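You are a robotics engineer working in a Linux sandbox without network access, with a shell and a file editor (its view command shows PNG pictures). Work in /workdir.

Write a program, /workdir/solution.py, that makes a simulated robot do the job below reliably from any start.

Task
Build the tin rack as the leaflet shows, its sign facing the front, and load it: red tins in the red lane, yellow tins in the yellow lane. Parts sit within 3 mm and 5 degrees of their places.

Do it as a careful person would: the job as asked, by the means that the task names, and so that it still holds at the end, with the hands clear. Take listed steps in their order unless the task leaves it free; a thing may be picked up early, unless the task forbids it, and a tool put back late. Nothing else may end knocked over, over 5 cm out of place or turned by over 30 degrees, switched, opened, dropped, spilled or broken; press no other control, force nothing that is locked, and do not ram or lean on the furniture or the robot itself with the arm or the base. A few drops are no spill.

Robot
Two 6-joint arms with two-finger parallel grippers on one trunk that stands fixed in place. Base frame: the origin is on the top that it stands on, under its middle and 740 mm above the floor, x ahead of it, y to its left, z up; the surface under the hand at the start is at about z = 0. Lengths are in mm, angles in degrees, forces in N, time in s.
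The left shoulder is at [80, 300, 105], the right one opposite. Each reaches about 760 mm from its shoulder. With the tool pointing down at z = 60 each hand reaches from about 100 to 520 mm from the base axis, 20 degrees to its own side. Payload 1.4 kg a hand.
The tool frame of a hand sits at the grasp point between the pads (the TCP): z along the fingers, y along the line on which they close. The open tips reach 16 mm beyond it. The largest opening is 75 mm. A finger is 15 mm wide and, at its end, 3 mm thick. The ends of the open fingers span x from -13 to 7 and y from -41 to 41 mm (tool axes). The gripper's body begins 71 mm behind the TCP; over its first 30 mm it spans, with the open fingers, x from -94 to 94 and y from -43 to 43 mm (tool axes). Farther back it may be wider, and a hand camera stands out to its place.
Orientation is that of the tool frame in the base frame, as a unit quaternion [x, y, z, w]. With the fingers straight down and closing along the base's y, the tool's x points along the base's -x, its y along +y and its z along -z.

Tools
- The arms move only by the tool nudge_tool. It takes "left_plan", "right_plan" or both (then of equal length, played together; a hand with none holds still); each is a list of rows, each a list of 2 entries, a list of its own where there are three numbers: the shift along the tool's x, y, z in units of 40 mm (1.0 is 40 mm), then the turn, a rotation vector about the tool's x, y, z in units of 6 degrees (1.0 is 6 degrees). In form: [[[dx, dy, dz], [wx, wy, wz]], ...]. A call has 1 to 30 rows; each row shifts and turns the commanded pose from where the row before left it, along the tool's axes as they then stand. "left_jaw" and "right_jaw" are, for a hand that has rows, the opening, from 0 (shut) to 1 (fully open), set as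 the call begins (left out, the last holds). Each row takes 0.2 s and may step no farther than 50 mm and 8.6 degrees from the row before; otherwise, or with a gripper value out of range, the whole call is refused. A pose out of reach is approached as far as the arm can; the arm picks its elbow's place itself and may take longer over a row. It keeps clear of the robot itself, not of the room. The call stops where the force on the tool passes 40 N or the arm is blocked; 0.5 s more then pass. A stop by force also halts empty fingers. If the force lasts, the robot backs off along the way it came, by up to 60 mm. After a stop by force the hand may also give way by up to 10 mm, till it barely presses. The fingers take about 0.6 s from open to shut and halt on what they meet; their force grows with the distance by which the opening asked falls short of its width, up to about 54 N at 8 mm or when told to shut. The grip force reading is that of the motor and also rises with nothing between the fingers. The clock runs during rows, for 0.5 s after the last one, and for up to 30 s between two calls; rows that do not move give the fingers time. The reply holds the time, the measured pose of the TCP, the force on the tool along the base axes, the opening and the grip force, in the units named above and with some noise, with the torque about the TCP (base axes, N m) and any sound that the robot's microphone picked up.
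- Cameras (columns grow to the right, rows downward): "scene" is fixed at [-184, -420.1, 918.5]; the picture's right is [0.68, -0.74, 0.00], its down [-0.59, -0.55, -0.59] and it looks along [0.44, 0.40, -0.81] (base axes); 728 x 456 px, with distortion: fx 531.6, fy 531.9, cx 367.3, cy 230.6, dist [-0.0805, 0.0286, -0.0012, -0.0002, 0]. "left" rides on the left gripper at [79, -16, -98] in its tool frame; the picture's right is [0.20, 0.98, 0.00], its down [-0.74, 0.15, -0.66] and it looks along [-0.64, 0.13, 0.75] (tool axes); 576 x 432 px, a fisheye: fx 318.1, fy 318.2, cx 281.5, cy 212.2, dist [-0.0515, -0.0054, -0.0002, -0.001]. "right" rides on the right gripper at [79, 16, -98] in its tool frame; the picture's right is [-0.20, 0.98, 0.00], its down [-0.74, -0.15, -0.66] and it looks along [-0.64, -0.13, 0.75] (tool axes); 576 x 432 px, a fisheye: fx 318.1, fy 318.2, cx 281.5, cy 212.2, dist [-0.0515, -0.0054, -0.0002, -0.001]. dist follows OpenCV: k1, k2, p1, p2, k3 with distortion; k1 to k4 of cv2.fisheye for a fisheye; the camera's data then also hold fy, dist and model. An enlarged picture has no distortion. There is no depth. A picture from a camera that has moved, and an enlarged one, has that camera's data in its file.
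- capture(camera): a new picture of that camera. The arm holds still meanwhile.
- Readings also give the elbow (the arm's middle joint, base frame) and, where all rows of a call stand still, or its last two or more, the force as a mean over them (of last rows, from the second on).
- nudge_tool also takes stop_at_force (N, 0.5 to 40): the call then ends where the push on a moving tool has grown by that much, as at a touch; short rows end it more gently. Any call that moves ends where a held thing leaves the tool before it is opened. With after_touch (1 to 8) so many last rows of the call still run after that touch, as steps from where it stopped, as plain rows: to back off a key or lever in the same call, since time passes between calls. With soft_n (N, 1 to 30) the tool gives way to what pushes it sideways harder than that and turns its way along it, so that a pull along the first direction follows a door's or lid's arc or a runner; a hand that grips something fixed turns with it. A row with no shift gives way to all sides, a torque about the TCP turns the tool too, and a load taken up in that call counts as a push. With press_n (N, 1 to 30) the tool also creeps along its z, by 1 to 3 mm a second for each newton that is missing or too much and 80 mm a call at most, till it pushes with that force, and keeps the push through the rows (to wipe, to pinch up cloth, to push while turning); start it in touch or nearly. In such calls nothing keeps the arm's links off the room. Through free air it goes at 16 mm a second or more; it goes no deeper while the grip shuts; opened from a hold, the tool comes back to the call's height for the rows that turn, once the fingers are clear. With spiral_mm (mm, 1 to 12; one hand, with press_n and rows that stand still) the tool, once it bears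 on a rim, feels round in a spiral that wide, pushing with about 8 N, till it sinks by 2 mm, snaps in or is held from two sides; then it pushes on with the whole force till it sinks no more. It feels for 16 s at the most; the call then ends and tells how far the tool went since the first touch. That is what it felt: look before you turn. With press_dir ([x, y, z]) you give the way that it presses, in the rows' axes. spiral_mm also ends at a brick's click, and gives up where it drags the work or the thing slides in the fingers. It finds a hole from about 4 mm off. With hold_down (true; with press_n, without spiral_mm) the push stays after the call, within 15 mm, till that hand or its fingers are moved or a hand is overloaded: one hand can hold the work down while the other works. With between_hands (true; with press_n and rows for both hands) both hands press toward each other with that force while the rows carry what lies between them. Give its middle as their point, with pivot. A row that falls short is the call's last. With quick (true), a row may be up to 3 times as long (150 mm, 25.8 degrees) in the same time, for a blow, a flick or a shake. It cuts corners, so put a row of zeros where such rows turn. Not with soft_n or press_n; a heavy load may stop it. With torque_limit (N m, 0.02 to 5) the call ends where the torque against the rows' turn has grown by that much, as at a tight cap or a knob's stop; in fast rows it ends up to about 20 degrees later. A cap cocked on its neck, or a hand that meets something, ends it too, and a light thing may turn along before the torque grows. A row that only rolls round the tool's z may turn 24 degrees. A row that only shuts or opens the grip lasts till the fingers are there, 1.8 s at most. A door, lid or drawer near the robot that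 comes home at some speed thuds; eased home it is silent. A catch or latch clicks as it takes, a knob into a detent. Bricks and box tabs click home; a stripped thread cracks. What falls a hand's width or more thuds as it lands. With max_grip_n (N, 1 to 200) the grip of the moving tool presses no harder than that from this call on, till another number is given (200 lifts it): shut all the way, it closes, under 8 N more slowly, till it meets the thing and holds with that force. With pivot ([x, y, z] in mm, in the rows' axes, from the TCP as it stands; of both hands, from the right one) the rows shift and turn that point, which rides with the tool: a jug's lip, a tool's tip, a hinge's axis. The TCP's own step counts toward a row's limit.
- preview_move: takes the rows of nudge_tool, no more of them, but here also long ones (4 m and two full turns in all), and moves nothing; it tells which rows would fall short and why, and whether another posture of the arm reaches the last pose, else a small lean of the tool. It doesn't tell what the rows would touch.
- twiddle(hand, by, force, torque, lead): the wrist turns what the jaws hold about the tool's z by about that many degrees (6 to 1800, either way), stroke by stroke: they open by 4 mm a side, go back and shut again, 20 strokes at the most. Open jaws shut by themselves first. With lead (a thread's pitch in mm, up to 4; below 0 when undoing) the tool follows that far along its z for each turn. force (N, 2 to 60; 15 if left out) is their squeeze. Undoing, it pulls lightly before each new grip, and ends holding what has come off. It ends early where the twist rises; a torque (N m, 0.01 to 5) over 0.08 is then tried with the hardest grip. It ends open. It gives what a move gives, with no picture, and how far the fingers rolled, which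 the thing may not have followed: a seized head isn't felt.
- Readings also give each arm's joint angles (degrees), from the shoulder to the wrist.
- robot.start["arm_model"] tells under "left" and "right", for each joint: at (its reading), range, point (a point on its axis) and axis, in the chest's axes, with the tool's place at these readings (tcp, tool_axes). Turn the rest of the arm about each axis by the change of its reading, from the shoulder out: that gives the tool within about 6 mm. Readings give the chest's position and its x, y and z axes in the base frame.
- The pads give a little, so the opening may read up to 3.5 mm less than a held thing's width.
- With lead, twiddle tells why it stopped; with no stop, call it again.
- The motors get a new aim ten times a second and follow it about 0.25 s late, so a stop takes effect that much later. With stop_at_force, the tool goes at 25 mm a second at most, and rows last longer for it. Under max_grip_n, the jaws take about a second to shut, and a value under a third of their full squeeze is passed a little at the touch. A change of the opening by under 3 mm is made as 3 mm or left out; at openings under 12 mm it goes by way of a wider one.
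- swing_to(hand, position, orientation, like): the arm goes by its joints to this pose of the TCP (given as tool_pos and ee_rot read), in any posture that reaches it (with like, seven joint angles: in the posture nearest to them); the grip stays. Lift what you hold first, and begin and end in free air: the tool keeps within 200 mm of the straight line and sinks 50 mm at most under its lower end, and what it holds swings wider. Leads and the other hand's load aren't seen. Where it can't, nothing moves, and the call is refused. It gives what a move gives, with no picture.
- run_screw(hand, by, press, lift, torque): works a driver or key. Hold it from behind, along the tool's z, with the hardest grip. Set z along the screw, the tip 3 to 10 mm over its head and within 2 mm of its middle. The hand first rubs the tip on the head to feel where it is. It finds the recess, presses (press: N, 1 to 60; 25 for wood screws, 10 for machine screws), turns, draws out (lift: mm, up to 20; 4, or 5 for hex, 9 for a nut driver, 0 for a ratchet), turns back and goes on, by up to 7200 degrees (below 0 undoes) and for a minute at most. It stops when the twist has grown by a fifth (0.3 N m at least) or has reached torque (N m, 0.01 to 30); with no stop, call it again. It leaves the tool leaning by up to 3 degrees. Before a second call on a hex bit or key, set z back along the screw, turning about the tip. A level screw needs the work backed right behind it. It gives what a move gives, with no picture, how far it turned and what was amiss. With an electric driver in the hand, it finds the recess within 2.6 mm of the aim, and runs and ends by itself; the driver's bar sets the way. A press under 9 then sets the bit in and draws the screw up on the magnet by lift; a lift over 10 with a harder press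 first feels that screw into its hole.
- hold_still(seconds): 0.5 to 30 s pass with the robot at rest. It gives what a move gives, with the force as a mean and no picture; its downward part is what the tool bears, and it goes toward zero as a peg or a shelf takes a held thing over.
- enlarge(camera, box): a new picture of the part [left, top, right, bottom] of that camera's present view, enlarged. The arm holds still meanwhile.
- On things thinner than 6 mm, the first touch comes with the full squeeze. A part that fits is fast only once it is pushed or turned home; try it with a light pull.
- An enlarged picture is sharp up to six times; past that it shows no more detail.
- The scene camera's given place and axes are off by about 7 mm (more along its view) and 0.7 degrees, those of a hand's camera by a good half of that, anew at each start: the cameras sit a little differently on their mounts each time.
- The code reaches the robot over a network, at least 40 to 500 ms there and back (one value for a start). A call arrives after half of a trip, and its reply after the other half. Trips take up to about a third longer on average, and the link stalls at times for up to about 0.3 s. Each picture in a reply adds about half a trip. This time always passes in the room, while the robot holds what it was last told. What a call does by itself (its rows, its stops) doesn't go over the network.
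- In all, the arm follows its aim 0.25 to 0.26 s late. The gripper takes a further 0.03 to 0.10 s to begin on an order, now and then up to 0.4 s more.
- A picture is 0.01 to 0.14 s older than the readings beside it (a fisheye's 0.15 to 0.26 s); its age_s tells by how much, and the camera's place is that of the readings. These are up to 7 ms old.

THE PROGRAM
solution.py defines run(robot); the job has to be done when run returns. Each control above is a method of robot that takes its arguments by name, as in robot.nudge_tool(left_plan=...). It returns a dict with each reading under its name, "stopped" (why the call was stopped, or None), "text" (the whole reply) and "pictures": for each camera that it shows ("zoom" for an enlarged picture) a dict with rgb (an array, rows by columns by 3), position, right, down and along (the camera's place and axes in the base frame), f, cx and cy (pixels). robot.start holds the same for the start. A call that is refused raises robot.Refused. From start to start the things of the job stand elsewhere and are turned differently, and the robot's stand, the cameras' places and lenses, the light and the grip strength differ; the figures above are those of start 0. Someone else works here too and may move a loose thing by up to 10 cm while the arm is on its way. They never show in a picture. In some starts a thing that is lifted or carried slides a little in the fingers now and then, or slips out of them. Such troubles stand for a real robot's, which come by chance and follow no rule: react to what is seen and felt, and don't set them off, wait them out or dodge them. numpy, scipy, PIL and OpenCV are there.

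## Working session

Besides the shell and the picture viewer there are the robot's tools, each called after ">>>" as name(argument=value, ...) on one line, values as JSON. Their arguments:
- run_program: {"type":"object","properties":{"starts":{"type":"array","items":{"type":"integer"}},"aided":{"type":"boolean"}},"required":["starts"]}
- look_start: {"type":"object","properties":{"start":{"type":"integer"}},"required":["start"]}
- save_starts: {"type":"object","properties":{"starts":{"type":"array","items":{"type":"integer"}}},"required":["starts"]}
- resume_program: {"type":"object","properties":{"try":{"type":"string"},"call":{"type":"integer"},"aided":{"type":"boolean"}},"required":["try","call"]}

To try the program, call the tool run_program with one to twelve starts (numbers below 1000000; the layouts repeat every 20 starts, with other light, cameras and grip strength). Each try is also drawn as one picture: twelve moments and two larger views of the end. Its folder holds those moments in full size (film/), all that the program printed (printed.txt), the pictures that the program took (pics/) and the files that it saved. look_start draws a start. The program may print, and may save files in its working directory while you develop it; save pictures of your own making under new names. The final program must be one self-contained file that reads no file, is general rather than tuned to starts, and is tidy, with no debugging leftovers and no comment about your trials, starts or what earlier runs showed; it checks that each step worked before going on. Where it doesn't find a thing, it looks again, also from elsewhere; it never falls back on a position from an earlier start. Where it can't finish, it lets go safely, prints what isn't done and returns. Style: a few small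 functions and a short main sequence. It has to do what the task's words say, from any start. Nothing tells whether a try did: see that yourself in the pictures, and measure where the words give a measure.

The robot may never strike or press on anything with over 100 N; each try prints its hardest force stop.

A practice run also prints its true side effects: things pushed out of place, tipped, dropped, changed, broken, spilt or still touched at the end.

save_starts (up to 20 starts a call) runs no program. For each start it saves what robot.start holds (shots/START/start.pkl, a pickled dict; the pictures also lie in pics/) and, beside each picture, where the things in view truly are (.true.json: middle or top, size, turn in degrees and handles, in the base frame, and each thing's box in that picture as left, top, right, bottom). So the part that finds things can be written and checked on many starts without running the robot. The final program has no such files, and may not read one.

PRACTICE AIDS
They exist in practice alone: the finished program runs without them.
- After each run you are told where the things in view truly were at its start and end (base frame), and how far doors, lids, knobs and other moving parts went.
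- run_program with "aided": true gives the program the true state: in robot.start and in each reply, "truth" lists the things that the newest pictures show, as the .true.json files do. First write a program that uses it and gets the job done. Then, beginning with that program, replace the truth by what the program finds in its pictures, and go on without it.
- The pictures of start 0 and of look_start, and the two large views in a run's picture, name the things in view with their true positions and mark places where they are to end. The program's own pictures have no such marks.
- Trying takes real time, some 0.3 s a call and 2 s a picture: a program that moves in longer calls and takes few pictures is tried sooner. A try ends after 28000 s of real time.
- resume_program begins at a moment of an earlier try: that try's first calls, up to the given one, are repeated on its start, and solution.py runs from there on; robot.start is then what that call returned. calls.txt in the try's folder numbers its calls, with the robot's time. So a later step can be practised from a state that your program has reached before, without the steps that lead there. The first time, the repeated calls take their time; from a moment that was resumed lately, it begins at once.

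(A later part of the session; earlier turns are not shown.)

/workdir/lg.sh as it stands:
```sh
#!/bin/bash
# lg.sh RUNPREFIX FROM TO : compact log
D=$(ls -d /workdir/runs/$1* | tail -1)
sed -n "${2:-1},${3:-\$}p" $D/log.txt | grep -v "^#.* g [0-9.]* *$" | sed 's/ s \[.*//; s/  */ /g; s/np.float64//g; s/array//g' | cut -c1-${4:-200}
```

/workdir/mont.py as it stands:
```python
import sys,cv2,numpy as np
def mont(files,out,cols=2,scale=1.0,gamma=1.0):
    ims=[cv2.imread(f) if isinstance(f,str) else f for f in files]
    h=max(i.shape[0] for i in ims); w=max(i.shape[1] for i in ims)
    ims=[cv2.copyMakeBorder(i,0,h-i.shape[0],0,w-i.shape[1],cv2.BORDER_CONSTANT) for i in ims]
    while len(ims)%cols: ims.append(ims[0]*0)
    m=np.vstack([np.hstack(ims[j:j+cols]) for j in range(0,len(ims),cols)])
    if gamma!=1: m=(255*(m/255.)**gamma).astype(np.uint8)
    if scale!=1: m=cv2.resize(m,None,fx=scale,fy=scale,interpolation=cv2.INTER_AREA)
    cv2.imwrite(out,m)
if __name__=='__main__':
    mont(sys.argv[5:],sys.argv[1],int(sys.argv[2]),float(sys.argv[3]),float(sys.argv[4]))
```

```bash
cd /workdir; ./sm.sh 031; grep -n "^doubt\|^lag" runs/031_start44/log.txt runs/031_start46/log.txt | cut -d/ -f2- | sed 's/_start//; s/.log.txt//' | head -70
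```

```text
## /workdir/runs/031_start44

0@57/148s NOTE ends 180 [10.64 -0.91 0.21] ramp 0.75 w3.06 c2.63 F-1.1 S-0.5 H1.2/-0.8
1@93/256s <o039r ramp 0.69/0.20 [-5,-1,3,4,7,1]> NOTE ends 180 [ 8.36 -4.28 3.92] ramp 0.75 w2.43 c2.59 F0.7 <o052l ramp 0.65/0.21 [0,0,0,0,0,0]> S0.4 H0.6/-0.6
2@128/347s wall 1.0 w1.71 c0.87 F0.1 S0.8 H0.8/-0.5
3@158/418s wall 1.0 w1.7 c1.43 F0.8 S0.9 H0.7/-0.4
4@193/493s wall 1.0 w3.75 c1.5 F0.5 S0.1 H0.9/-0.5
5@225/556s cross bar 0.87 w2.56 c2.83 F-0.9 S-0.1 H1.1/0.0
6@256/622s cross bar 0.87 w2.95 c0.67 F-0.7 S-0.6 H0.9/-0.6
7@283/688s sign 0.62 w4.81 c1.76 F18.1 c1.32 F-0.5 S-1.3 <o171l sign 0.83/0.25 [-13,-1,-9,1,0,0]> H2.5/-1.2
8@320/767s red tin 0.83 MISHAP the rack is not where it was
8m1@336/808s MISHAP the rack is not where it was
8m2@350/844s c2.5 F-0.4 S-0.2 H2.7/-0.1
9@379/921s red tin 0.88 <o185r red  0.69/0.50 [2,-2,-2,0,-1,0]> <o187r red  0.69/0.56 [0,0,0,0,0,0]> c2.06 F0.2 S-1.0 H2.5/-0.2
10@410/1001s red tin 0.43 <o192r red  0.69/0.56 [0,-1,0,0,0,0]> c2.02 F-4.4 S-4.7 H1.5/-0.7
11@441/1076s yellow tin 0.88 c3.7 c0.72 F-0.9 S-1.3 H2.4/0.3
12@472/1164s yellow tin 0.88 <o205r yell 0.61/0.35 [0,-1,-1,0,0,0]> c0.76 F0.4 S-0.9 H1.4/-0.3
13@498/1231s yellow tin 0.41 c2.49 F-1.6 S-1.8 H1.2/-0.2
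14@527/1311s
## /workdir/runs/031_start46

0@43/110s NOTE ends -1 [10.44 -1.36 0.69] ramp 0.75 w2.69 c3.05 <o028r ramp 0.34/0.04 [0,0,0,0,0,0]> <o030r ramp 0.36/0.04 [0,0,0,0,0,0]> c1.9 F0.5 S-0.5 H0.7/-0.4
1@85/236s NOTE ends -1 [ 6.38 3.62 -2.36] ramp 0.75 w1.83 <o045l ramp 0.66/0.53 [1,0,-1,0,0,0]> c1.74 F-0.7 S-0.2 H0.9/-0.3
2@118/326s wall 1.0 w1.79 c0.64 F0.3 S0.1 H0.7/-0.4
3@147/401s wall 1.0 w1.93 c1.51 F1.7 S1.4 H0.4/-0.3
4@179/469s wall 1.0 w2.05 c1.51 F1.7 S0.9 H0.8/-0.3
5@213/538s cross bar 0.87 w2.82 c0.85 F-0.5 S0.3 H0.7/-0.0
6@240/597s cross bar 0.87 w3.91 <o135r cros 0.63/0.27 [-1,0,1,0,0,0]> c4.31 c0.75 F1.8 <o147r cros 0.61/0.27 [0,0,0,0,0,0]> <o148l cros 0.65/0.49 [0,0,0,0,0,0]> <o149r cros 0.53/0.26 [-2,0,3,0,2,0]> <o150l cros 0.67/0.51 [0,0,0,0,0,0]> <o151r cros 0.68/0.38 [-2,0,9,0,6,0]> <o152l cros 1.00/1.00 [1,0,-39,0,0,0]> <o153r cros 0.06/0.00 [-3,0,0,0,0,0]> S0.8 H1.1/0.0
7@272/675s sign 0.62 w4.28 c1.28 F0.1 S-1.4 H1.5/0.6
8@304/740s red tin 0.83 c1.93 F2.5 <o183r red  0.64/0.41 [0,0,0,0,0,0]> <o183r red  0.65/0.49 [0,0,0,0,0,0]> <o183r red  0.66/0.49 [0,0,0,0,0,0]> S-0.2 H1.0/-0.1
9@335/826s red tin 0.88 <o185r red  0.61/0.44 [1,-1,-1,0,0,0]> c2.25 F1.2 S-0.1 H0.7/0.4
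10@367/902s red tin 0.35 <o191r red  0.66/0.46 [5,-2,-1,0,0,1]> c3.54 c0.78 F-4.7 S-6.2 H2.0/-1.3
11@400/977s yellow tin 0.87 <o199r yell 0.60/0.41 [-1,0,-1,0,0,0]> c0.82 F0.2 S-0.5 H1.8/0.7
12@424/1036s yellow tin 0.85 c0.92 F1.1 S-0.1 H2.5/-0.1
13@452/1120s yellow tin 0.37 <o211r yell 0.62/0.47 [1,1,0,0,0,0]> c1.03 F-0.9 S-1.5 H2.5/-0.3
14@481/1192s
## /workdir/runs/031_start51

0@46/134s turn 89.59840073963576 [240. 19.78 55. ] [315. 3.78 -2. ] -13.626330442983686 right turn 89.59840073963576 [280. 27.78 75. ] [315. 3.78 -2. ] -16.335958004003615 right turn -90.40159926036424 [220. 19.78 55. ] [315. 3.78 -2. ] 5.961398503538973 left MISHAP the base is not where it was
0m1@51/147s turn 89.74247481945281 [240. 20.28 55. ] [315. 36.28 -2. ] 3.0520651457446206 right turn 89.74247481945281 [280. 28.28 75. ] [315. 36.28 -2. ] -2.7769759652307897 right turn -90.25752518054719 [220. 20.28 55. ] [315. 36.28 -2. ] 7.283878605659538 left turn -90.54528854705268 [220. 33.36 55. ] [315. 73.36 -2. ] -4.639406825764155 right turn -90.54528854705268 [280. 33.36 75. ] [315. 73.36 -2. ] -15.431889423464014 left MISHAP the base can't be turned
0m2@74/225s turn -90.54528854705268 [220. 33.36 55. ] [315. 73.36 -2. ] -4.639406825764155 right turn -90.54528854705268 [280. 33.36 75. ] [315. 73.36 -2. ] -15.431889423464014 left MISHAP the base can't be turned
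0m3@74/225s turn -90.54528854705268 [220. 33.36 55. ] [315. 73.36 -2. ] -4.639406825764155 right turn -90.54528854705268 [280. 33.36 75. ] [315. 73.36 -2. ] -15.431889423464014 left MISHAP the base can't be turned
0m4@74/226s
1@74/226s turn -90.54528854705268 [220. 33.36 55. ] [315. 73.36 -2. ] -4.639406825764155 right turn -90.54528854705268 [280. 33.36 75. ] [315. 73.36 -2. ] -15.431889423464014 left MISHAP the base can't be turned
1m1@74/226s turn -90.54528854705268 [220. 33.36 55. ] [315. 73.36 -2. ] -4.639406825764155 right turn -90.54528854705268 [280. 33.36 75. ] [315. 73.36 -2. ] -15.431889423464014 left MISHAP the base can't be turned
1m2@74/226s turn -90.54528854705268 [220. 33.36 55. ] [315. 73.36 -2. ] -4.639406825764155 right turn -90.54528854705268 [280. 33.36 75. ] [315. 73.36 -2. ] -15.431889423464014 left MISHAP the base can't be turned
1m3@74/227s turn -90.54528854705268 [220. 33.36 55. ] [315. 73.36 -2. ] -4.639406825764155 right turn -90.54528854705268 [280. 33.36 75. ] [315. 73.36 -2. ] -15.431889423464014 left MISHAP the base can't be turned
1m4@74/227s
2@74/227s turn -90.54528854705268 [220. 33.36 55. ] [315. 73.36 -2. ] -4.639406825764155 right turn -90.54528854705268 [280. 33.36 75. ] [315. 73.36 -2. ] -15.431889423464014 left MISHAP the base can't be turned
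2m1@74/227s turn -90.54528854705268 [220. 33.36 55. ] [315. 73.36 -2. ] -4.639406825764155 right turn -90.54528854705268 [280. 33.36 75. ] [315. 73.36 -2. ] -15.431889423464014 left MISHAP the base can't be turned
2m2@74/228s turn -90.54528854705268 [220. 33.36 55. ] [315. 73.36 -2. ] -4.639406825764155 right turn -90.54528854705268 [280. 33.36 75. ] [315. 73.36 -2. ] -15.431889423464014 left MISHAP the base can't be turned
2m3@74/228s turn -90.54528854705268 [220. 33.36 55. ] [315. 73.36 -2. ] -4.639406825764155 right turn -90.54528854705268 [280. 33.36 75. ] [315. 73.36 -2. ] -15.431889423464014 left MISHAP the base can't be turned
2m4@74/228s
03144:144:doubt (5, 0, 10, 0, 4, 0) left 0.69 against 0.74 True
03144:147:doubt (5, 0, 10, 0, 4, 0) right 0.8 against 0.74 True
03144:160:lag 2.7 2.7 0.2
03144:214:lag 2.2 2.2 -1.2
03144:571:lag 4.9 4.9 3.7
03144:573:lag 4.7 6.3 7.0
03144:601:doubt (3, 3, 0, 0, 0, 2) right 0.66 against 0.69 True
03144:607:doubt (6, 6, 3, 3, 3, 5) right 0.71 against 0.72 True
03144:610:doubt (6, 6, 3, 3, 3, 5) left 0.72 against 0.72 True
03144:619:doubt (6, 6, 3, 3, 3, 5) right 0.72 against 0.75 True
03144:686:doubt (5, 0, 10, 0, 4, 0) right 0.71 against 0.74 True
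03144:688:doubt (10, 0, 15, 0, 20, 0) right 0.72 against 0.74 True
03144:703:doubt (5, 0, 10, 0, 4, 0) right 0.71 against 0.74 True
03144:705:doubt (10, 0, 15, 0, 20, 0) right 0.71 against 0.74 True
03144:718:lag 2.8 2.8 -0.1
03144:731:doubt (5, 0, 10, 0, 4, 0) right 0.68 against 0.73 True
03144:733:doubt (10, 0, 15, 0, 20, 0) right 0.68 against 0.73 True
03144:751:doubt (6, 6, 3, 3, 3, 5) right 0.7 against 0.68 True
03144:783:doubt (5, 0, 10, 0, 4, 0) right 0.68 against 0.71 True
03144:785:doubt (10, 0, 15, 0, 20, 0) right 0.68 against 0.71 True
03144:797:lag 2.9 2.9 -2.6
03144:799:lag 2.7 5.4 -1.0
03144:829:doubt (6, 6, 3, 3, 3, 5) right 0.73 against 0.73 True
03144:870:lag 4.4 4.4 -3.8
03144:873:lag 3.1 6.0 -0.5
03144:904:doubt (6, 6, 3, 3, 3, 5) right 0.69 against 0.68 True
03144:964:doubt (5, 0, 10, 0, 4, 0) right 0.68 against 0.73 True
03144:966:doubt (10, 0, 15, 0, 20, 0) right 0.68 against 0.73 True
03144:986:doubt (6, 6, 3, 3, 3, 5) right 0.71 against 0.57 True
03144:1014:lag 2.1 2.1 0.4
03144:1080:lag 2.9 2.9 -4.0
03144:1083:lag 5.6 8.1 -0.7
03144:1096:doubt (5, 0, 10, 0, 4, 0) right 0.64 against 0.69 True
03144:1098:doubt (10, 0, 15, 0, 20, 0) right 0.64 against 0.69 True
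03146:128:doubt (5, 0, 10, 0, 4, 0) left 0.62 against 0.67 True
03146:131:doubt (5, 0, 10, 0, 4, 0) right 0.82 against 0.67 True
03146:144:lag 3.5 3.5 -0.7
03146:521:doubt (10, 0, 15, 0, 20, 0) left 0.52 against 0.6 True
03146:537:doubt (6, 6, 3, 3, 3, 5) right 0.69 against 0.73 True
03146:540:doubt (6, 6, 3, 3, 3, 5) left 0.71 against 0.73 True
03146:607:doubt (6, 6, 3, 3, 3, 5) right 0.72 against 0.72 True
03146:644:lag 7.9 7.9 -1.3
03146:669:doubt (6, 6, 3, 3, 3, 5) right 0.66 against 0.71 True
03146:677:doubt (6, 6, 3, 3, 3, 5) right 0.67 against 0.6 True
03146:681:doubt (6, 6, 3, 3, 3, 5) right 0.72 against 0.7 True
03146:721:lag 3.5 3.5 -3.0
03146:723:lag 2.9 5.8 -1.8
03146:738:doubt (10, 0, 15, 0, 20, 0) right 0.68 against 0.74 True
03146:759:doubt (6, 6, 3, 3, 3, 5) right 0.73 against 0.68 True
03146:772:doubt (5, 0, 10, 0, 4, 0) right 0.69 against 0.73 True
03146:774:doubt (10, 0, 15, 0, 20, 0) right 0.7 against 0.73 True
03146:811:lag 4.2 4.2 -1.3
03146:814:lag 2.7 5.7 3.0
03146:845:doubt (6, 6, 3, 3, 3, 5) right 0.7 against 0.59 True
03146:872:lag 2.3 2.3 0.5
03146:967:doubt (6, 6, 3, 3, 3, 5) right 0.68 against 0.62 True
03146:1001:lag 3.7 3.7 -3.5
03146:1004:lag 5.8 8.4 0.1
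```

```bash
cd /workdir; grep -n "checkpoint 0 " runs/031_start51/log.txt; L=$(grep -n "checkpoint 0 " runs/031_start51/log.txt | cut -d: -f1); ./lg.sh 031_start51 $((L-16)) $((L+62))
```

```text
107:== checkpoint 0 call 46 real 134 {'nudg': 59, 'prev': 22, 'capt': 33}
base [374.84 43.78 -0.14 -0.04 0.04 90.8 ]
parts board [305.52 318.44 0.1 0.04 0.03 -0.57]
sign [304.38 203.44 9.01 0.04 0.03 -0.57]
cross bar [304.84 249.44 9.05 0.04 0.03 -0.57]
cross bar [305.29 295.44 9.08 0.04 0.03 -0.57]
wall [305.75 341.43 9.12 0.04 0.03 -0.57]
wall [306.21 387.43 9.16 0.04 0.03 -0.57]
wall [306.67 433.43 9.19 0.04 0.03 -0.57]
ramp [ 329.97 -390.21 6.83 -4.7 -1.13 6.39]
ramp [ 163.81 -110.54 0.7 0.16 -0.51 76.94]
red tin [ 261.68 -195.06 36.03 0.02 -0.03 87.79]
red tin [ 349.8 -199.42 36.12 -0.06 -0.07 -93.08]
red tin [ 437.27 -209.61 36.07 -0.06 -0.06 -92.94]
yellow tin [ 256.72 -295.5 36.35 0.04 -0.04 87.45]
yellow tin [ 342.42 -302.58 35.95 -0.11 -0.12 -92.35]
yellow tin [ 432.24 -308.52 35.78 -0.09 -0.09 -93.06]
== checkpoint 0 call 46 real 134 {'nudg': 59, 'prev': 22, 'capt': 33}
turn 89.59840073963576 [240. 19.78 55. ] [315. 3.78 -2. ] -13.626330442983686 right
turn 89.59840073963576 [280. 27.78 75. ] [315. 3.78 -2. ] -16.335958004003615 right
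turn -90.40159926036424 [220. 19.78 55. ] [315. 3.78 -2. ] 5.961398503538973 left
 o015 l base 0.28/0.10/608 d [ 7.02 -0.72 -6.36 0.55 -0.38 -0.04]
 o015 l base 0.78/0.27/609 d [-13.24 -10.04 0.83 0.3 0.6 -0.03]
 o015 l base 0.28/0.10/608 d [ 7.02 -0.72 -6.36 0.55 -0.38 -0.04]
MISHAP the base is not where it was
== checkpoint 0m1 call 51 real 147 {'nudg': 66, 'prev': 25, 'capt': 35}
 o016 l base 0.33/0.09/802 d [-0.26 -0.49 2.26 -0.23 0.13 -0.32]
 o016 l base 0.41/0.14/797 d [-17.6 -1.46 1.3 -0.11 0.11 -0.4 ]
 o016 l base 0.99/0.96/708 d [ 0.45 0.93 1.39 -0.08 0.16 0.58]
 o016 l base 0.84/0.30/620 d [-0.56 -1.25 1.61 0.23 -0.09 0.63]
turn 89.74247481945281 [240. 20.28 55. ] [315. 36.28 -2. ] 3.0520651457446206 right
turn 89.74247481945281 [280. 28.28 75. ] [315. 36.28 -2. ] -2.7769759652307897 right
turn -90.25752518054719 [220. 20.28 55. ] [315. 36.28 -2. ] 7.283878605659538 left
 o017 l base 1.00/1.00/599 d [-0.72 2.02 0.3 0.22 0.38 -0.52]
 o018 l base 0.99/0.97/559 d [-0.29 0.23 0.18 0.08 0.1 0.03]
base [334.93 6.15 25.59 3.14 -1.47 90.7 ] [-0.11 -4. -3.16 4. -2.31 -0.08]
base [240.71 20.93 58.86 0.63 -0.74 90.27] [-0.07 -3.8 -2.87 3.02 -2.74 0.04]
base [218.85 21.69 59.43 -0.27 -0.26 68.02] [ 0. -3.3 -2.86 2.64 -2.93 -0.11]
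base [214.34 14.99 56.02 -1.17 2.01 30.46] [-0.06 -3.14 -2.93 2.94 -1.42 -0.17]
base [214.16 12.06 53.94 -1.54 1.95 -0.08] [-0.02 -3.53 -2.48 3.2 0.23 -0.01]
base [309.7 34.66 53.99 -1.05 1.46 0.39] [-0.19 -3.34 -2.91 3.28 1.44 0.03]
base [311.53 33.57 3.45 -0.82 0.9 0.24] [-0.19 -3.34 -2.91 3.28 1.44 0.03]
 o019 l base 0.99/0.97/799 d [-1.53 -4.97 2.24 -0.35 -0.16 0.24]
turn -90.54528854705268 [220. 33.36 55. ] [315. 73.36 -2. ] -4.639406825764155 right
turn -90.54528854705268 [280. 33.36 75. ] [315. 73.36 -2. ] -15.431889423464014 left
MISHAP the base can't be turned
== checkpoint 0m2 call 74 real 225 {'nudg': 123, 'prev': 30, 'capt': 46}
turn -90.54528854705268 [220. 33.36 55. ] [315. 73.36 -2. ] -4.639406825764155 right
turn -90.54528854705268 [280. 33.36 75. ] [315. 73.36 -2. ] -15.431889423464014 left
MISHAP the base can't be turned
== checkpoint 0m3 call 74 real 225 {'nudg': 123, 'prev': 30, 'capt': 46}
turn -90.54528854705268 [220. 33.36 55. ] [315. 73.36 -2. ] -4.639406825764155 right
turn -90.54528854705268 [280. 33.36 75. ] [315. 73.36 -2. ] -15.431889423464014 left
MISHAP the base can't be turned
== checkpoint 0m4 call 74 real 226 {'nudg': 123, 'prev': 30, 'capt': 46}
== checkpoint 1 call 74 real 226 {'nudg': 123, 'prev': 30, 'capt': 46}
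turn -90.54528854705268 [220. 33.36 55. ] [315. 73.36 -2. ] -4.639406825764155 right
turn -90.54528854705268 [280. 33.36 75. ] [315. 73.36 -2. ] -15.431889423464014 left
MISHAP the base can't be turned
== checkpoint 1m1 call 74 real 226 {'nudg': 123, 'prev': 30, 'capt': 46}
turn -90.54528854705268 [220. 33.36 55. ] [315. 73.36 -2. ] -4.639406825764155 right
turn -90.54528854705268 [280. 33.36 75. ] [315. 73.36 -2. ] -15.431889423464014 left
```

```bash
cd /workdir/runs/031_start51; ls film pics | head -50; python3 ../../mont.py ../../v/m0.png 2 0.6 1 o002.jpg o015.jpg o016.jpg o019.jpg
```

```text
film:
00_0s.png
01_10s.png
02_16s.png
03_30s.png
04_45s.png
05_62s.png
06_68s.png
07_82s.png
08_92s.png
09_103s.png
10_110s.png
11_117s.png

pics:
000_left.json
000_left.png
000_right.json
000_right.png
000_scene.json
000_scene.png
016_left.json
016_left.png
019_left.json
019_left.png
023_left.json
023_left.png
026_left.json
026_left.png
030_left.json
030_left.png
034_right.json
034_right.png
037_right.json
037_right.png
041_right.json
041_right.png
044_right.json
044_right.png
048_right.json
048_right.png
052_right.json
052_right.png
056_right.json
056_right.png
062_left.json
062_left.png
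066_left.json
066_left.png
070_left.json
```

View /workdir/runs/031_start51/film.png

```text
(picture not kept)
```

```bash
cd /workdir/runs/031_start51; python3 - <<'P'
import cv2,numpy as np
a=cv2.imread('film/06_68s.png'); b=cv2.imread('film/07_82s.png'); print(a.shape)
c=np.hstack([a[120:330,230:520],b[120:330,230:520]]); cv2.imwrite('/workdir/v/m0.png',cv2.resize(c,None,fx=1.7,fy=1.7))
P
```

```text
(400, 640, 3)
```

View /workdir/v/m0.png

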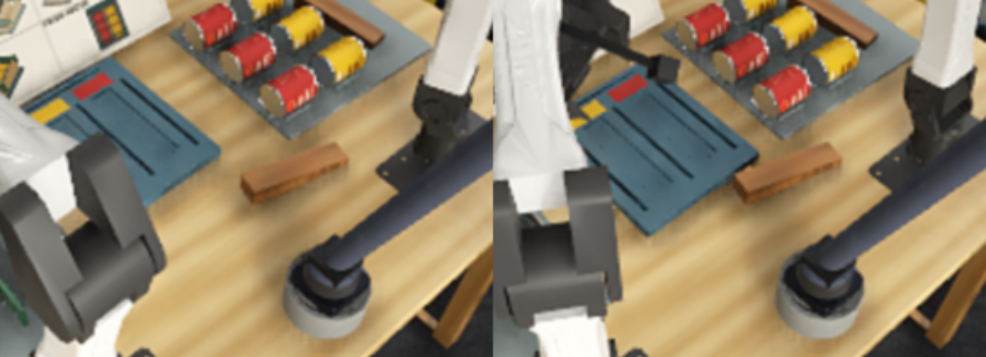

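```bash
cd /workdir; L=$(grep -n "checkpoint 8 " runs/031_start44/log.txt | cut -d: -f1); ./lg.sh 031_start44 $((L-42)) $((L+95)) 120
```

```text
lag 4.9 4.9 3.7
lag 4.7 6.3 7.0
felt [ 4.69 -0.91 12.59 -0.06 -4.55 -0.17] 18.1
hover 1.46 [-0.23 0.01 0.03 0.08 0.03 0.14]
hover 0.78 [-0.11 -0.11 -0.08 0.01 0.24 0.43]
 o158 r base 0.85/0.52/154 d [ 0.03 0.1 0.05 0.03 -0. -0.04]
 o159 l base 0.85/0.72/121 d [ 0.23 0.29 0.35 -0.01 -0.06 0.1 ]
 o160 r sign 0.81/0.49/67 d [-0.16 -0.03 0.49 0. 0.15 0.05]
 o161 l sign 0.92/0.80/60 d [ 0.08 -0.06 -0.11 -0.02 -0. 0.02]
change 1.32
hover 0.43 [ 0.01 0.02 -0.07 0.03 0.02 -0.09]
entry (1.5, 1.2) [ 6.92 1.45 12.19 0.04 -5.01 -0.09] lean 0.0
felt [ 0.81 0.38 -0.57 -0.5 0.05 -0.16] -0.5
 o162 r base 0.95/0.88/133 d [ 0.07 -0.45 0.22 0. 0.04 0.11]
 o163 l base 0.82/0.43/142 d [-0.28 0.22 0.37 0.04 -0.04 0.03]
 o164 r sign 0.97/0.92/30 d [-0.23 0.48 -0.65 0.01 -0.09 0.15]
 o165 l sign 0.97/0.92/40 d [ 0.4 -0.01 0.02 0.02 -0.02 0.01]
seen [ 0.4 -0.21 -1.38 -0.49 0.02 -0.07] -1.3
 o166 r base 0.76/0.40/148 d [ 0.1 0.34 -0.03 -0. -0.01 -0.09]
 o166 r base 0.73/0.51/169 d [-0.07 0.43 -0.21 0.01 -0.04 -0.08]
doubt (3, 3, 0, 0, 0, 2) right 0.66 against 0.69 True
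 o167 l base 0.87/0.52/250 d [-1.96 0.38 0.19 -0.02 0.11 0.27]
 o168 r sign 0.76/0.12/54 d [-0.02 -0.13 -0.01 -0.19 -0.13 0.08]
 o169 l sign 0.88/0.63/59 d [-0.09 -1.99 0.04 0.67 -0.14 -0.06]
 o170 r sign 0.86/0.63/51 d [-0.37 -1.42 0.02 -2.24 -1.02 0.17]
 o171 l sign 0.83/0.25/92 d [-12.54 -0.87 -8.57 0.67 0.01 -0.13]
doubt (6, 6, 3, 3, 3, 5) right 0.71 against 0.72 True
 o171 l sign 0.98/0.26/62 d [ 1.05 0.59 -0.53 5.14 0.11 -0.02]
 o172 r sign 0.91/0.27/55 d [-2.53 0.14 3.49 0.45 1.16 -0.14]
doubt (6, 6, 3, 3, 3, 5) left 0.72 against 0.72 True
home? True [ 0.33 -2.17 -1.33 0.18 -0.13 -0.12] 2.5 -1.2
== checkpoint 8 call 320 real 767 {'nudg': 452, 'prev': 45, 'capt': 150, 'enla': 66}
home? True [238.71 153.37 -24.73 0.12 -0.09 -6.13] 288.2 -24.7
grip red tin 0.83 [ 0. 0. -1.55] [-0.26 0. -0.97] [0. 1. 0.] [-40. -31. 63.8 0. 0. 0. ] right
 o173 r red tin 0.73/0.63/127 d [-2.05 -4.44 -0.99 -0.29 -0.89 0.82]
 o173 r red tin 0.76/0.64/127 d [-1.48 -4.55 -0.61 -0.25 -1.37 0.94]
doubt (6, 6, 3, 3, 3, 5) right 0.72 against 0.75 True
 o174 r red tin 0.74/0.66/128 d [ 0.46 -1.02 0.4 -0.06 -0.1 0.09]
 o175 r base 0.93/0.87/43 d [-3.42 -1.11 1.38 -0.01 0.42 0.07]
 o175 r cross bar 0.76/0.23/95 d [ 0.2 0.38 -0.34 -0.22 -0.15 -0.06]
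 o175 r cross bar 0.84/0.48/98 d [ 1.53 0.13 0.64 -0.06 0.07 -0.22]
 o175 r wall 0.78/0.06/69 d [-0.01 0.22 0. -0.09 0.01 0.03]
 o175 r wall 0.90/0.18/136 d [-0. 0.42 0.03 -0.48 -0. -0.03]
 o175 r wall 0.00/0.00/0 d [-0. -0. -0. 0. -0. 0.]
 o175 r red tin 0.74/0.63/108 d [ 1.08 -0.13 0.29 0.01 0.12 -0.17]
hover 0.77 [-0.02 0.06 -0.43 0.45 -0.14 -0.25]
hover 0.78 [-0. 0.11 0.06 -0.16 -0.08 0.13]
 o176 r base 0.58/0.10/19 d [-0.52 0.65 0.53 0.12 0.11 0.03]
 o176 r cross bar 0.59/0.15/101 d [-2.45 2.66 -0.29 0.23 0.21 -0.07]
 o176 r cross bar 0.61/0.06/69 d [-0.57 0.46 0.94 0.11 0.14 0.01]
 o176 r wall 0.77/0.07/74 d [ 0.54 -0.52 0.59 0.58 0.04 -0.21]
 o176 r wall 0.94/0.11/136 d [ 0.45 0.35 0.75 0.57 -0.03 -0.14]
 o176 r wall 0.00/0.00/0 d [0. 0. 0. 0. 0. 0.]
MISHAP the rack is not where it was
== checkpoint 8m1 call 336 real 808 {'nudg': 477, 'prev': 48, 'capt': 158, 'enla': 66}
 o177 l base 0.99/0.93/147 d [ 0.58 -2.58 2.74 0.23 -0.19 -0.09]
home? True [361.1 71.01 109.61 -8.92 -8.35 -88.29] 428.7 117.1
 o178 r base 0.86/0.72/37 d [-2.23 0. 0.98 0.04 0.31 0.01]
 o178 r cross bar 0.73/0.26/95 d [ 0.09 0.31 -0.23 -0.14 -0.08 -0.05]
 o178 r cross bar 0.81/0.43/95 d [ 1.28 0.08 0.5 -0.07 0.05 -0.19]
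 o178 r wall 0.77/0.42/71 d [ 0.03 0.23 0.01 -0.23 -0. 0.02]
 o178 r wall 0.92/0.19/138 d [ 0.03 0.33 -0.01 -0.46 -0. -0. ]
 o178 r wall 0.00/0.00/0 d [-0. -0. 0. 0. 0. -0.]
 o178 r red tin 0.77/0.64/109 d [ 0.09 -0.04 0.1 0.01 0.11 -0.02]
hover 1.39 [ 0.12 0.15 -0.01 -0.11 0.07 0.06]
hover 0.4 [-0.02 0.11 -0.34 0.28 0.1 0.04]
 o179 r base 0.53/0.22/19 d [-0.46 0.35 0.73 0.07 0.1 0.01]
 o179 r cross bar 0.63/0.19/100 d [-2.53 2.29 -0.26 0.22 0.21 -0.06]
 o179 r cross bar 0.61/0.06/70 d [-0.57 0.43 0.79 0.09 0.13 0. ]
 o179 r wall 0.57/0.07/68 d [-0.4 -0.68 -0.7 -0.06 0.09 -0.02]
 o179 r wall 0.95/0.13/134 d [ 0.05 -0.17 0.71 0.63 -0.02 -0.14]
 o179 r wall 0.00/0.00/0 d [ 0. -0. 0. 0. -0. -0.]
MISHAP the rack is not where it was
== checkpoint 8m2 call 350 real 844 {'nudg': 502, 'prev': 51, 'capt': 164, 'enla': 66}
 o180 l base 0.96/0.88/174 d [ 1.13 -0.93 2.38 0.27 -0.21 -0.14]
home? True [362.11 74.41 114.47 -8.54 -8.81 -88.73] 430.6 122.0
 o181 r base 0.92/0.80/36 d [-2.06 -0.01 1.05 0.05 0.29 0.01]
 o181 r cross bar 0.77/0.26/95 d [ 0.09 0.49 -0.41 -0.17 -0.11 -0. ]
 o181 r cross bar 0.88/0.60/97 d [ 0.97 0.09 0.34 -0.07 0.04 -0.15]
 o181 r wall 0.80/0.17/69 d [ 0.02 0.16 -0. 0.16 0.01 0.03]
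 o181 r wall 0.92/0.18/136 d [ 0.01 0.35 0.01 -0.5 0. -0.02]
 o181 r wall 0.00/0.00/0 d [ 0. -0. 0. -0. -0. 0.]
 o181 r red tin 0.73/0.60/109 d [ 0. -0.02 -0.01 0.01 -0.01 0. ]
 o181 r red tin 0.74/0.64/109 d [ 0. -0.02 -0.01 0. -0.02 0. ]
doubt (5, 0, 10, 0, 4, 0) right 0.71 against 0.74 True
 o181 r red tin 0.75/0.65/109 d [ 0. -0.02 -0.02 0. -0.01 0. ]
doubt (10, 0, 15, 0, 20, 0) right 0.72 against 0.74 True
hover 1.15 [-0.14 -0.14 -0.36 0.35 0.21 0.17]
hover 1.73 [ 0.13 -0.08 -0.48 0.2 -0.23 0.12]
hover 0.91 [-0.05 0.05 0.17 -0.01 0.01 0.1 ]
 o182 r base 1.00/1.00/26 d [ 0.28 1.51 -0.25 0.08 0.03 -0.17]
 o182 r cross bar 0.61/0.15/97 d [ 0.03 0.5 -0.46 -0.11 -0.06 0.01]
 o182 r cross bar 0.74/0.39/69 d [ 0.78 0.14 0.14 -0.05 -0.03 -0.14]
 o182 r wall 0.86/0.08/70 d [ 0. 0.17 -0.02 0.53 0.03 0.04]
 o182 r wall 0.96/0.11/135 d [ 0.07 0.41 -0.05 0.05 0. 0.05]
 o182 r wall 0.00/0.00/0 d [-0. -0. 0. -0. 0. 0.]
 o182 r red tin 0.75/0.58/109 d [ 0.17 -0.02 0.03 0. -0.04 -0.01]
 o182 r red tin 0.77/0.60/108 d [ 0.17 -0.02 0.02 0. -0.05 -0.01]
doubt (5, 0, 10, 0, 4, 0) right 0.71 against 0.74 True
 o182 r red tin 0.76/0.61/108 d [ 0.16 -0.02 -0.01 0. -0.08 -0.01]
doubt (10, 0, 15, 0, 20, 0) right 0.71 against 0.74 True
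change 2.5
```

```bash
cd /workdir/runs/031_start44; python3 ../../mont.py ../../v/m0.png 2 0.8 1 o175.jpg o176.jpg o182.jpg ../031_start46/o147.jpg
```

```text
(no output)
```

View /workdir/v/m0.png

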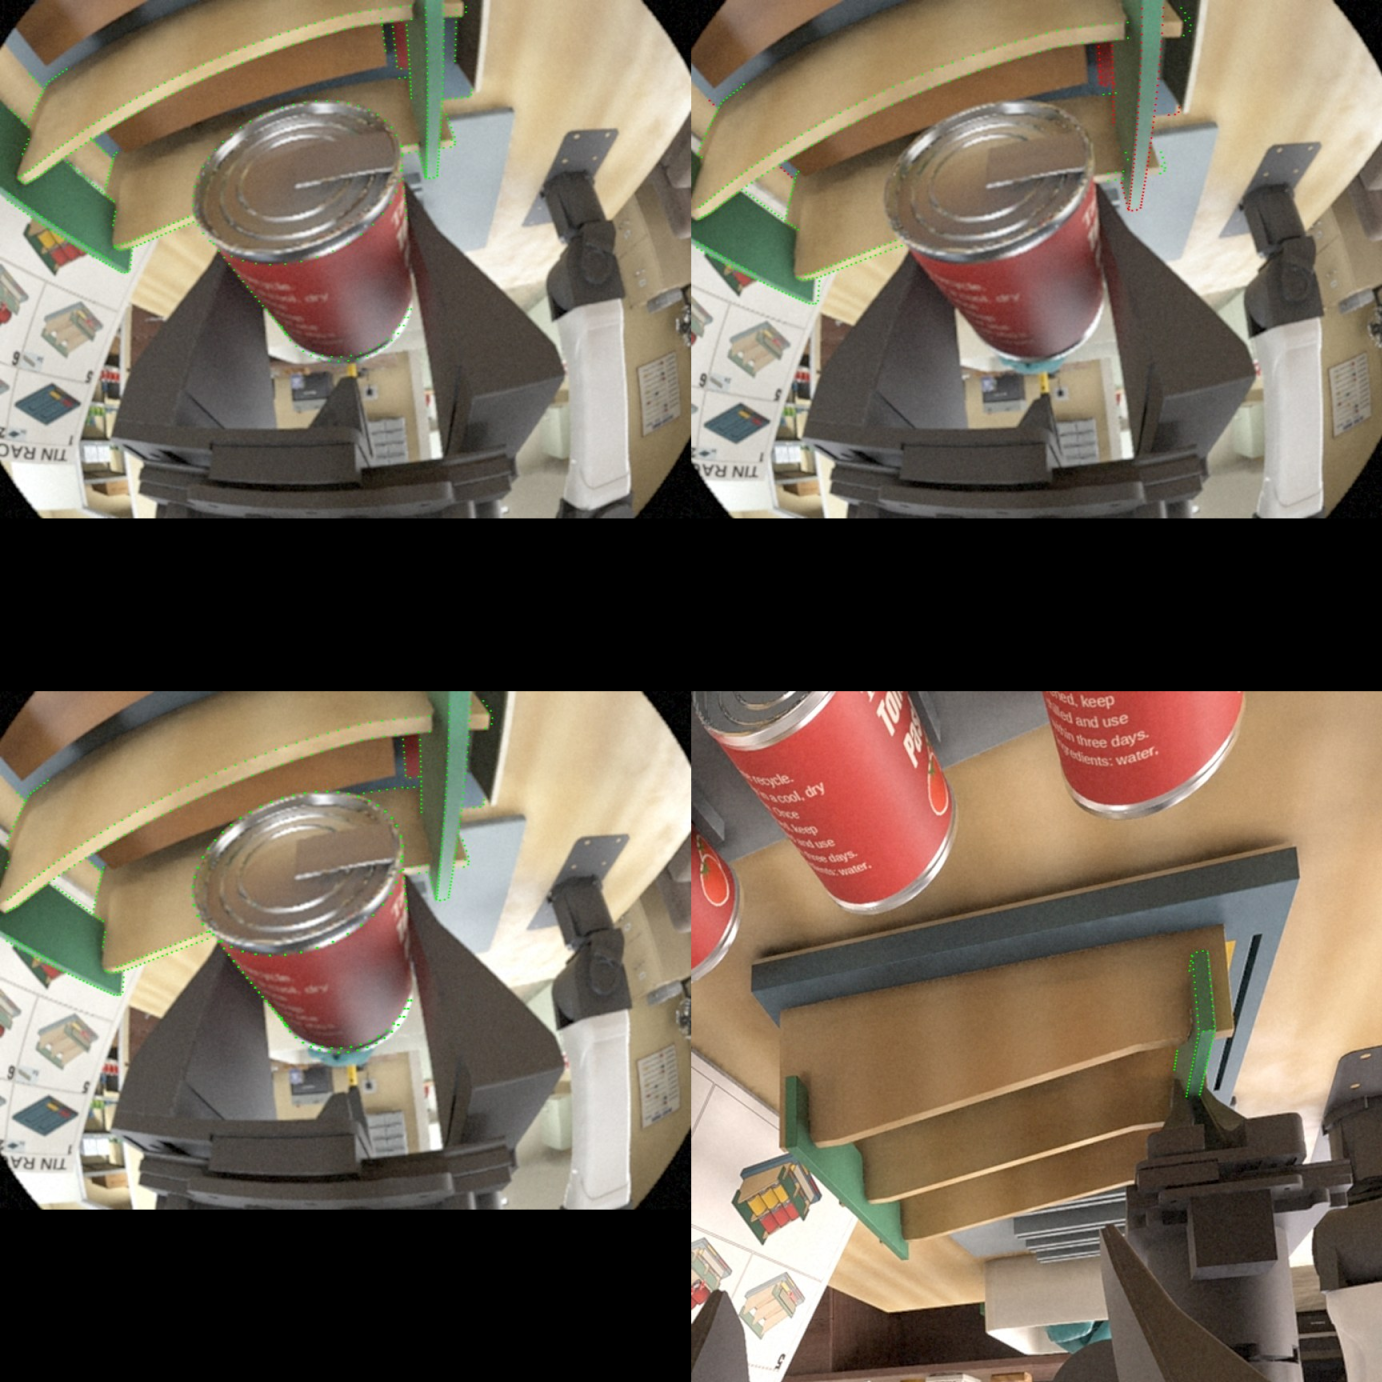

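```bash
cd /workdir; L=$(grep -n "MISHAP" runs/028_start45/log.txt | head -1 | cut -d: -f1); sed -n "$((L-9)),$((L+8))p" runs/028_start45/log.txt | cut -c1-220 | sed 's/ s \[.*//; s/  */ /g'; grep -l "left the tool" runs/*/log.txt runs/*/printed.txt runs/*/calls.txt 2>/dev/null; ls runs
```

```text
#45 88s l 27 {'left_jaw': 1.0} p [282.3 233.9 189.7] f [1. 1. 1.] q [ 0 -30 118 72 54 -108] g 75.0 
#47 94s r 17 {'right_jaw': 0.7} p [ 280.8 -428.8 87.6] f [-0. 1. 1.] q [-26 5 108 67 90 -27] g 56.0 
 o014 r ramp 0.90/0.56/155 d [ 3.59 -0.22 -1.39 -0.16 -0.69 0.02]
#49 96s r 5 p [ 279.8 -428.3 50.1] f [-0. 0. 1.] q [-26 7 114 59 90 -27] g 56.0 
 o015 r ramp 0.91/0.63/150 d [ 0.29 -0.82 -0.3 -0.62 -0.12 -0.02]
#51 99s r 3 p [ 278.6 -430.6 25.3] f [-0. -1. 1.] q [-26 10 118 53 90 -28] g 56.0 
#52 101s r 3 {'right_jaw': 0.0} p [ 278.2 -430.2 25.2] f [-1. 1. 1.] q [-26 10 118 53 90 -28] g 33.4 
#53 103s r 6 p [ 277.4 -429.7 71.7] f [ 0. 1. -1.] q [-26 6 110 64 90 -28] g 0.0 stopped in row 6 (right hand): the held thing left the tool; the commanded pose is now the measured one stopped in row 6 (right han
SYNC stopped in row 6 (right hand): the held thing left the tool; the commanded pose is now the measured one [-26.01 5.98 109.53 64.92 0.04 27.59] [ 0.24 0.21 0.32 -0.33 -0.01 -0.04] [-26.14 6.42 110.19 64.36 
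MISHAP stopped in row 6 (right hand): the held thing left the tool; the commanded pose is now the measured one
== checkpoint 0m1 call 53 real 111 {'nudg': 49, 'prev': 14, 'capt': 31}
#54 105s r 3 {'right_jaw': 0.7} p [ 277.7 -429.8 71.5] f [ 0. -0. 0.] q [-26 6 110 64 90 -28] g 56.2 
#56 110s l 19 p [329.4 300.6 169.2] f [-1. -1. -2.] q [-1 9 85 85 89 -1] g 75.0 
#58 113s r 5 {'right_jaw': 1.0} p [ 246.4 -415.3 176.9] f [-0. 1. -2.] q [-28 -8 99 82 88 -28] g 75.0 
 o016 r ramp 0.35/0.03/150 d [ 4.86 -2.88 -2.57 -0.38 -0.38 -2.94]
 o016 r ramp 0.42/0.05/150 d [10.24 -3.13 -1.43 0.25 3.14 -3.03]
 o016 r ramp 0.99/0.94/150 d [-6.77 -0.62 -4.76 1.71 0.14 1.35]
 o016 r ramp 0.91/0.63/150 d [ 2.16 0.45 -4.97 -1.71 11.56 1.1 ]
runs/024_start35/log.txt
runs/028_start45/log.txt
runs/024_start35/printed.txt
runs/028_start45/printed.txt
002_start0
003_start0
004_start15
005_start0
006_start0
006_start5
007_start0
007_start13
008_start0
009_start11
009_start14
009_start15
009_start17
009_start3
009_start8
010_start0
011_start0
012_start0
013_start0
014_start0
015_start0
016_start0
017_start0
018_start0
019_start0
020_start0
021_start0
022_start0
023_start35
024_start35
025_start21
025_start35
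026_start21
026_start22
026_start23
027_start41
027_start42
027_start43
028_start44
028_start45
028_start47
029_start45
030_start45
031_start44
031_start46
031_start51
```

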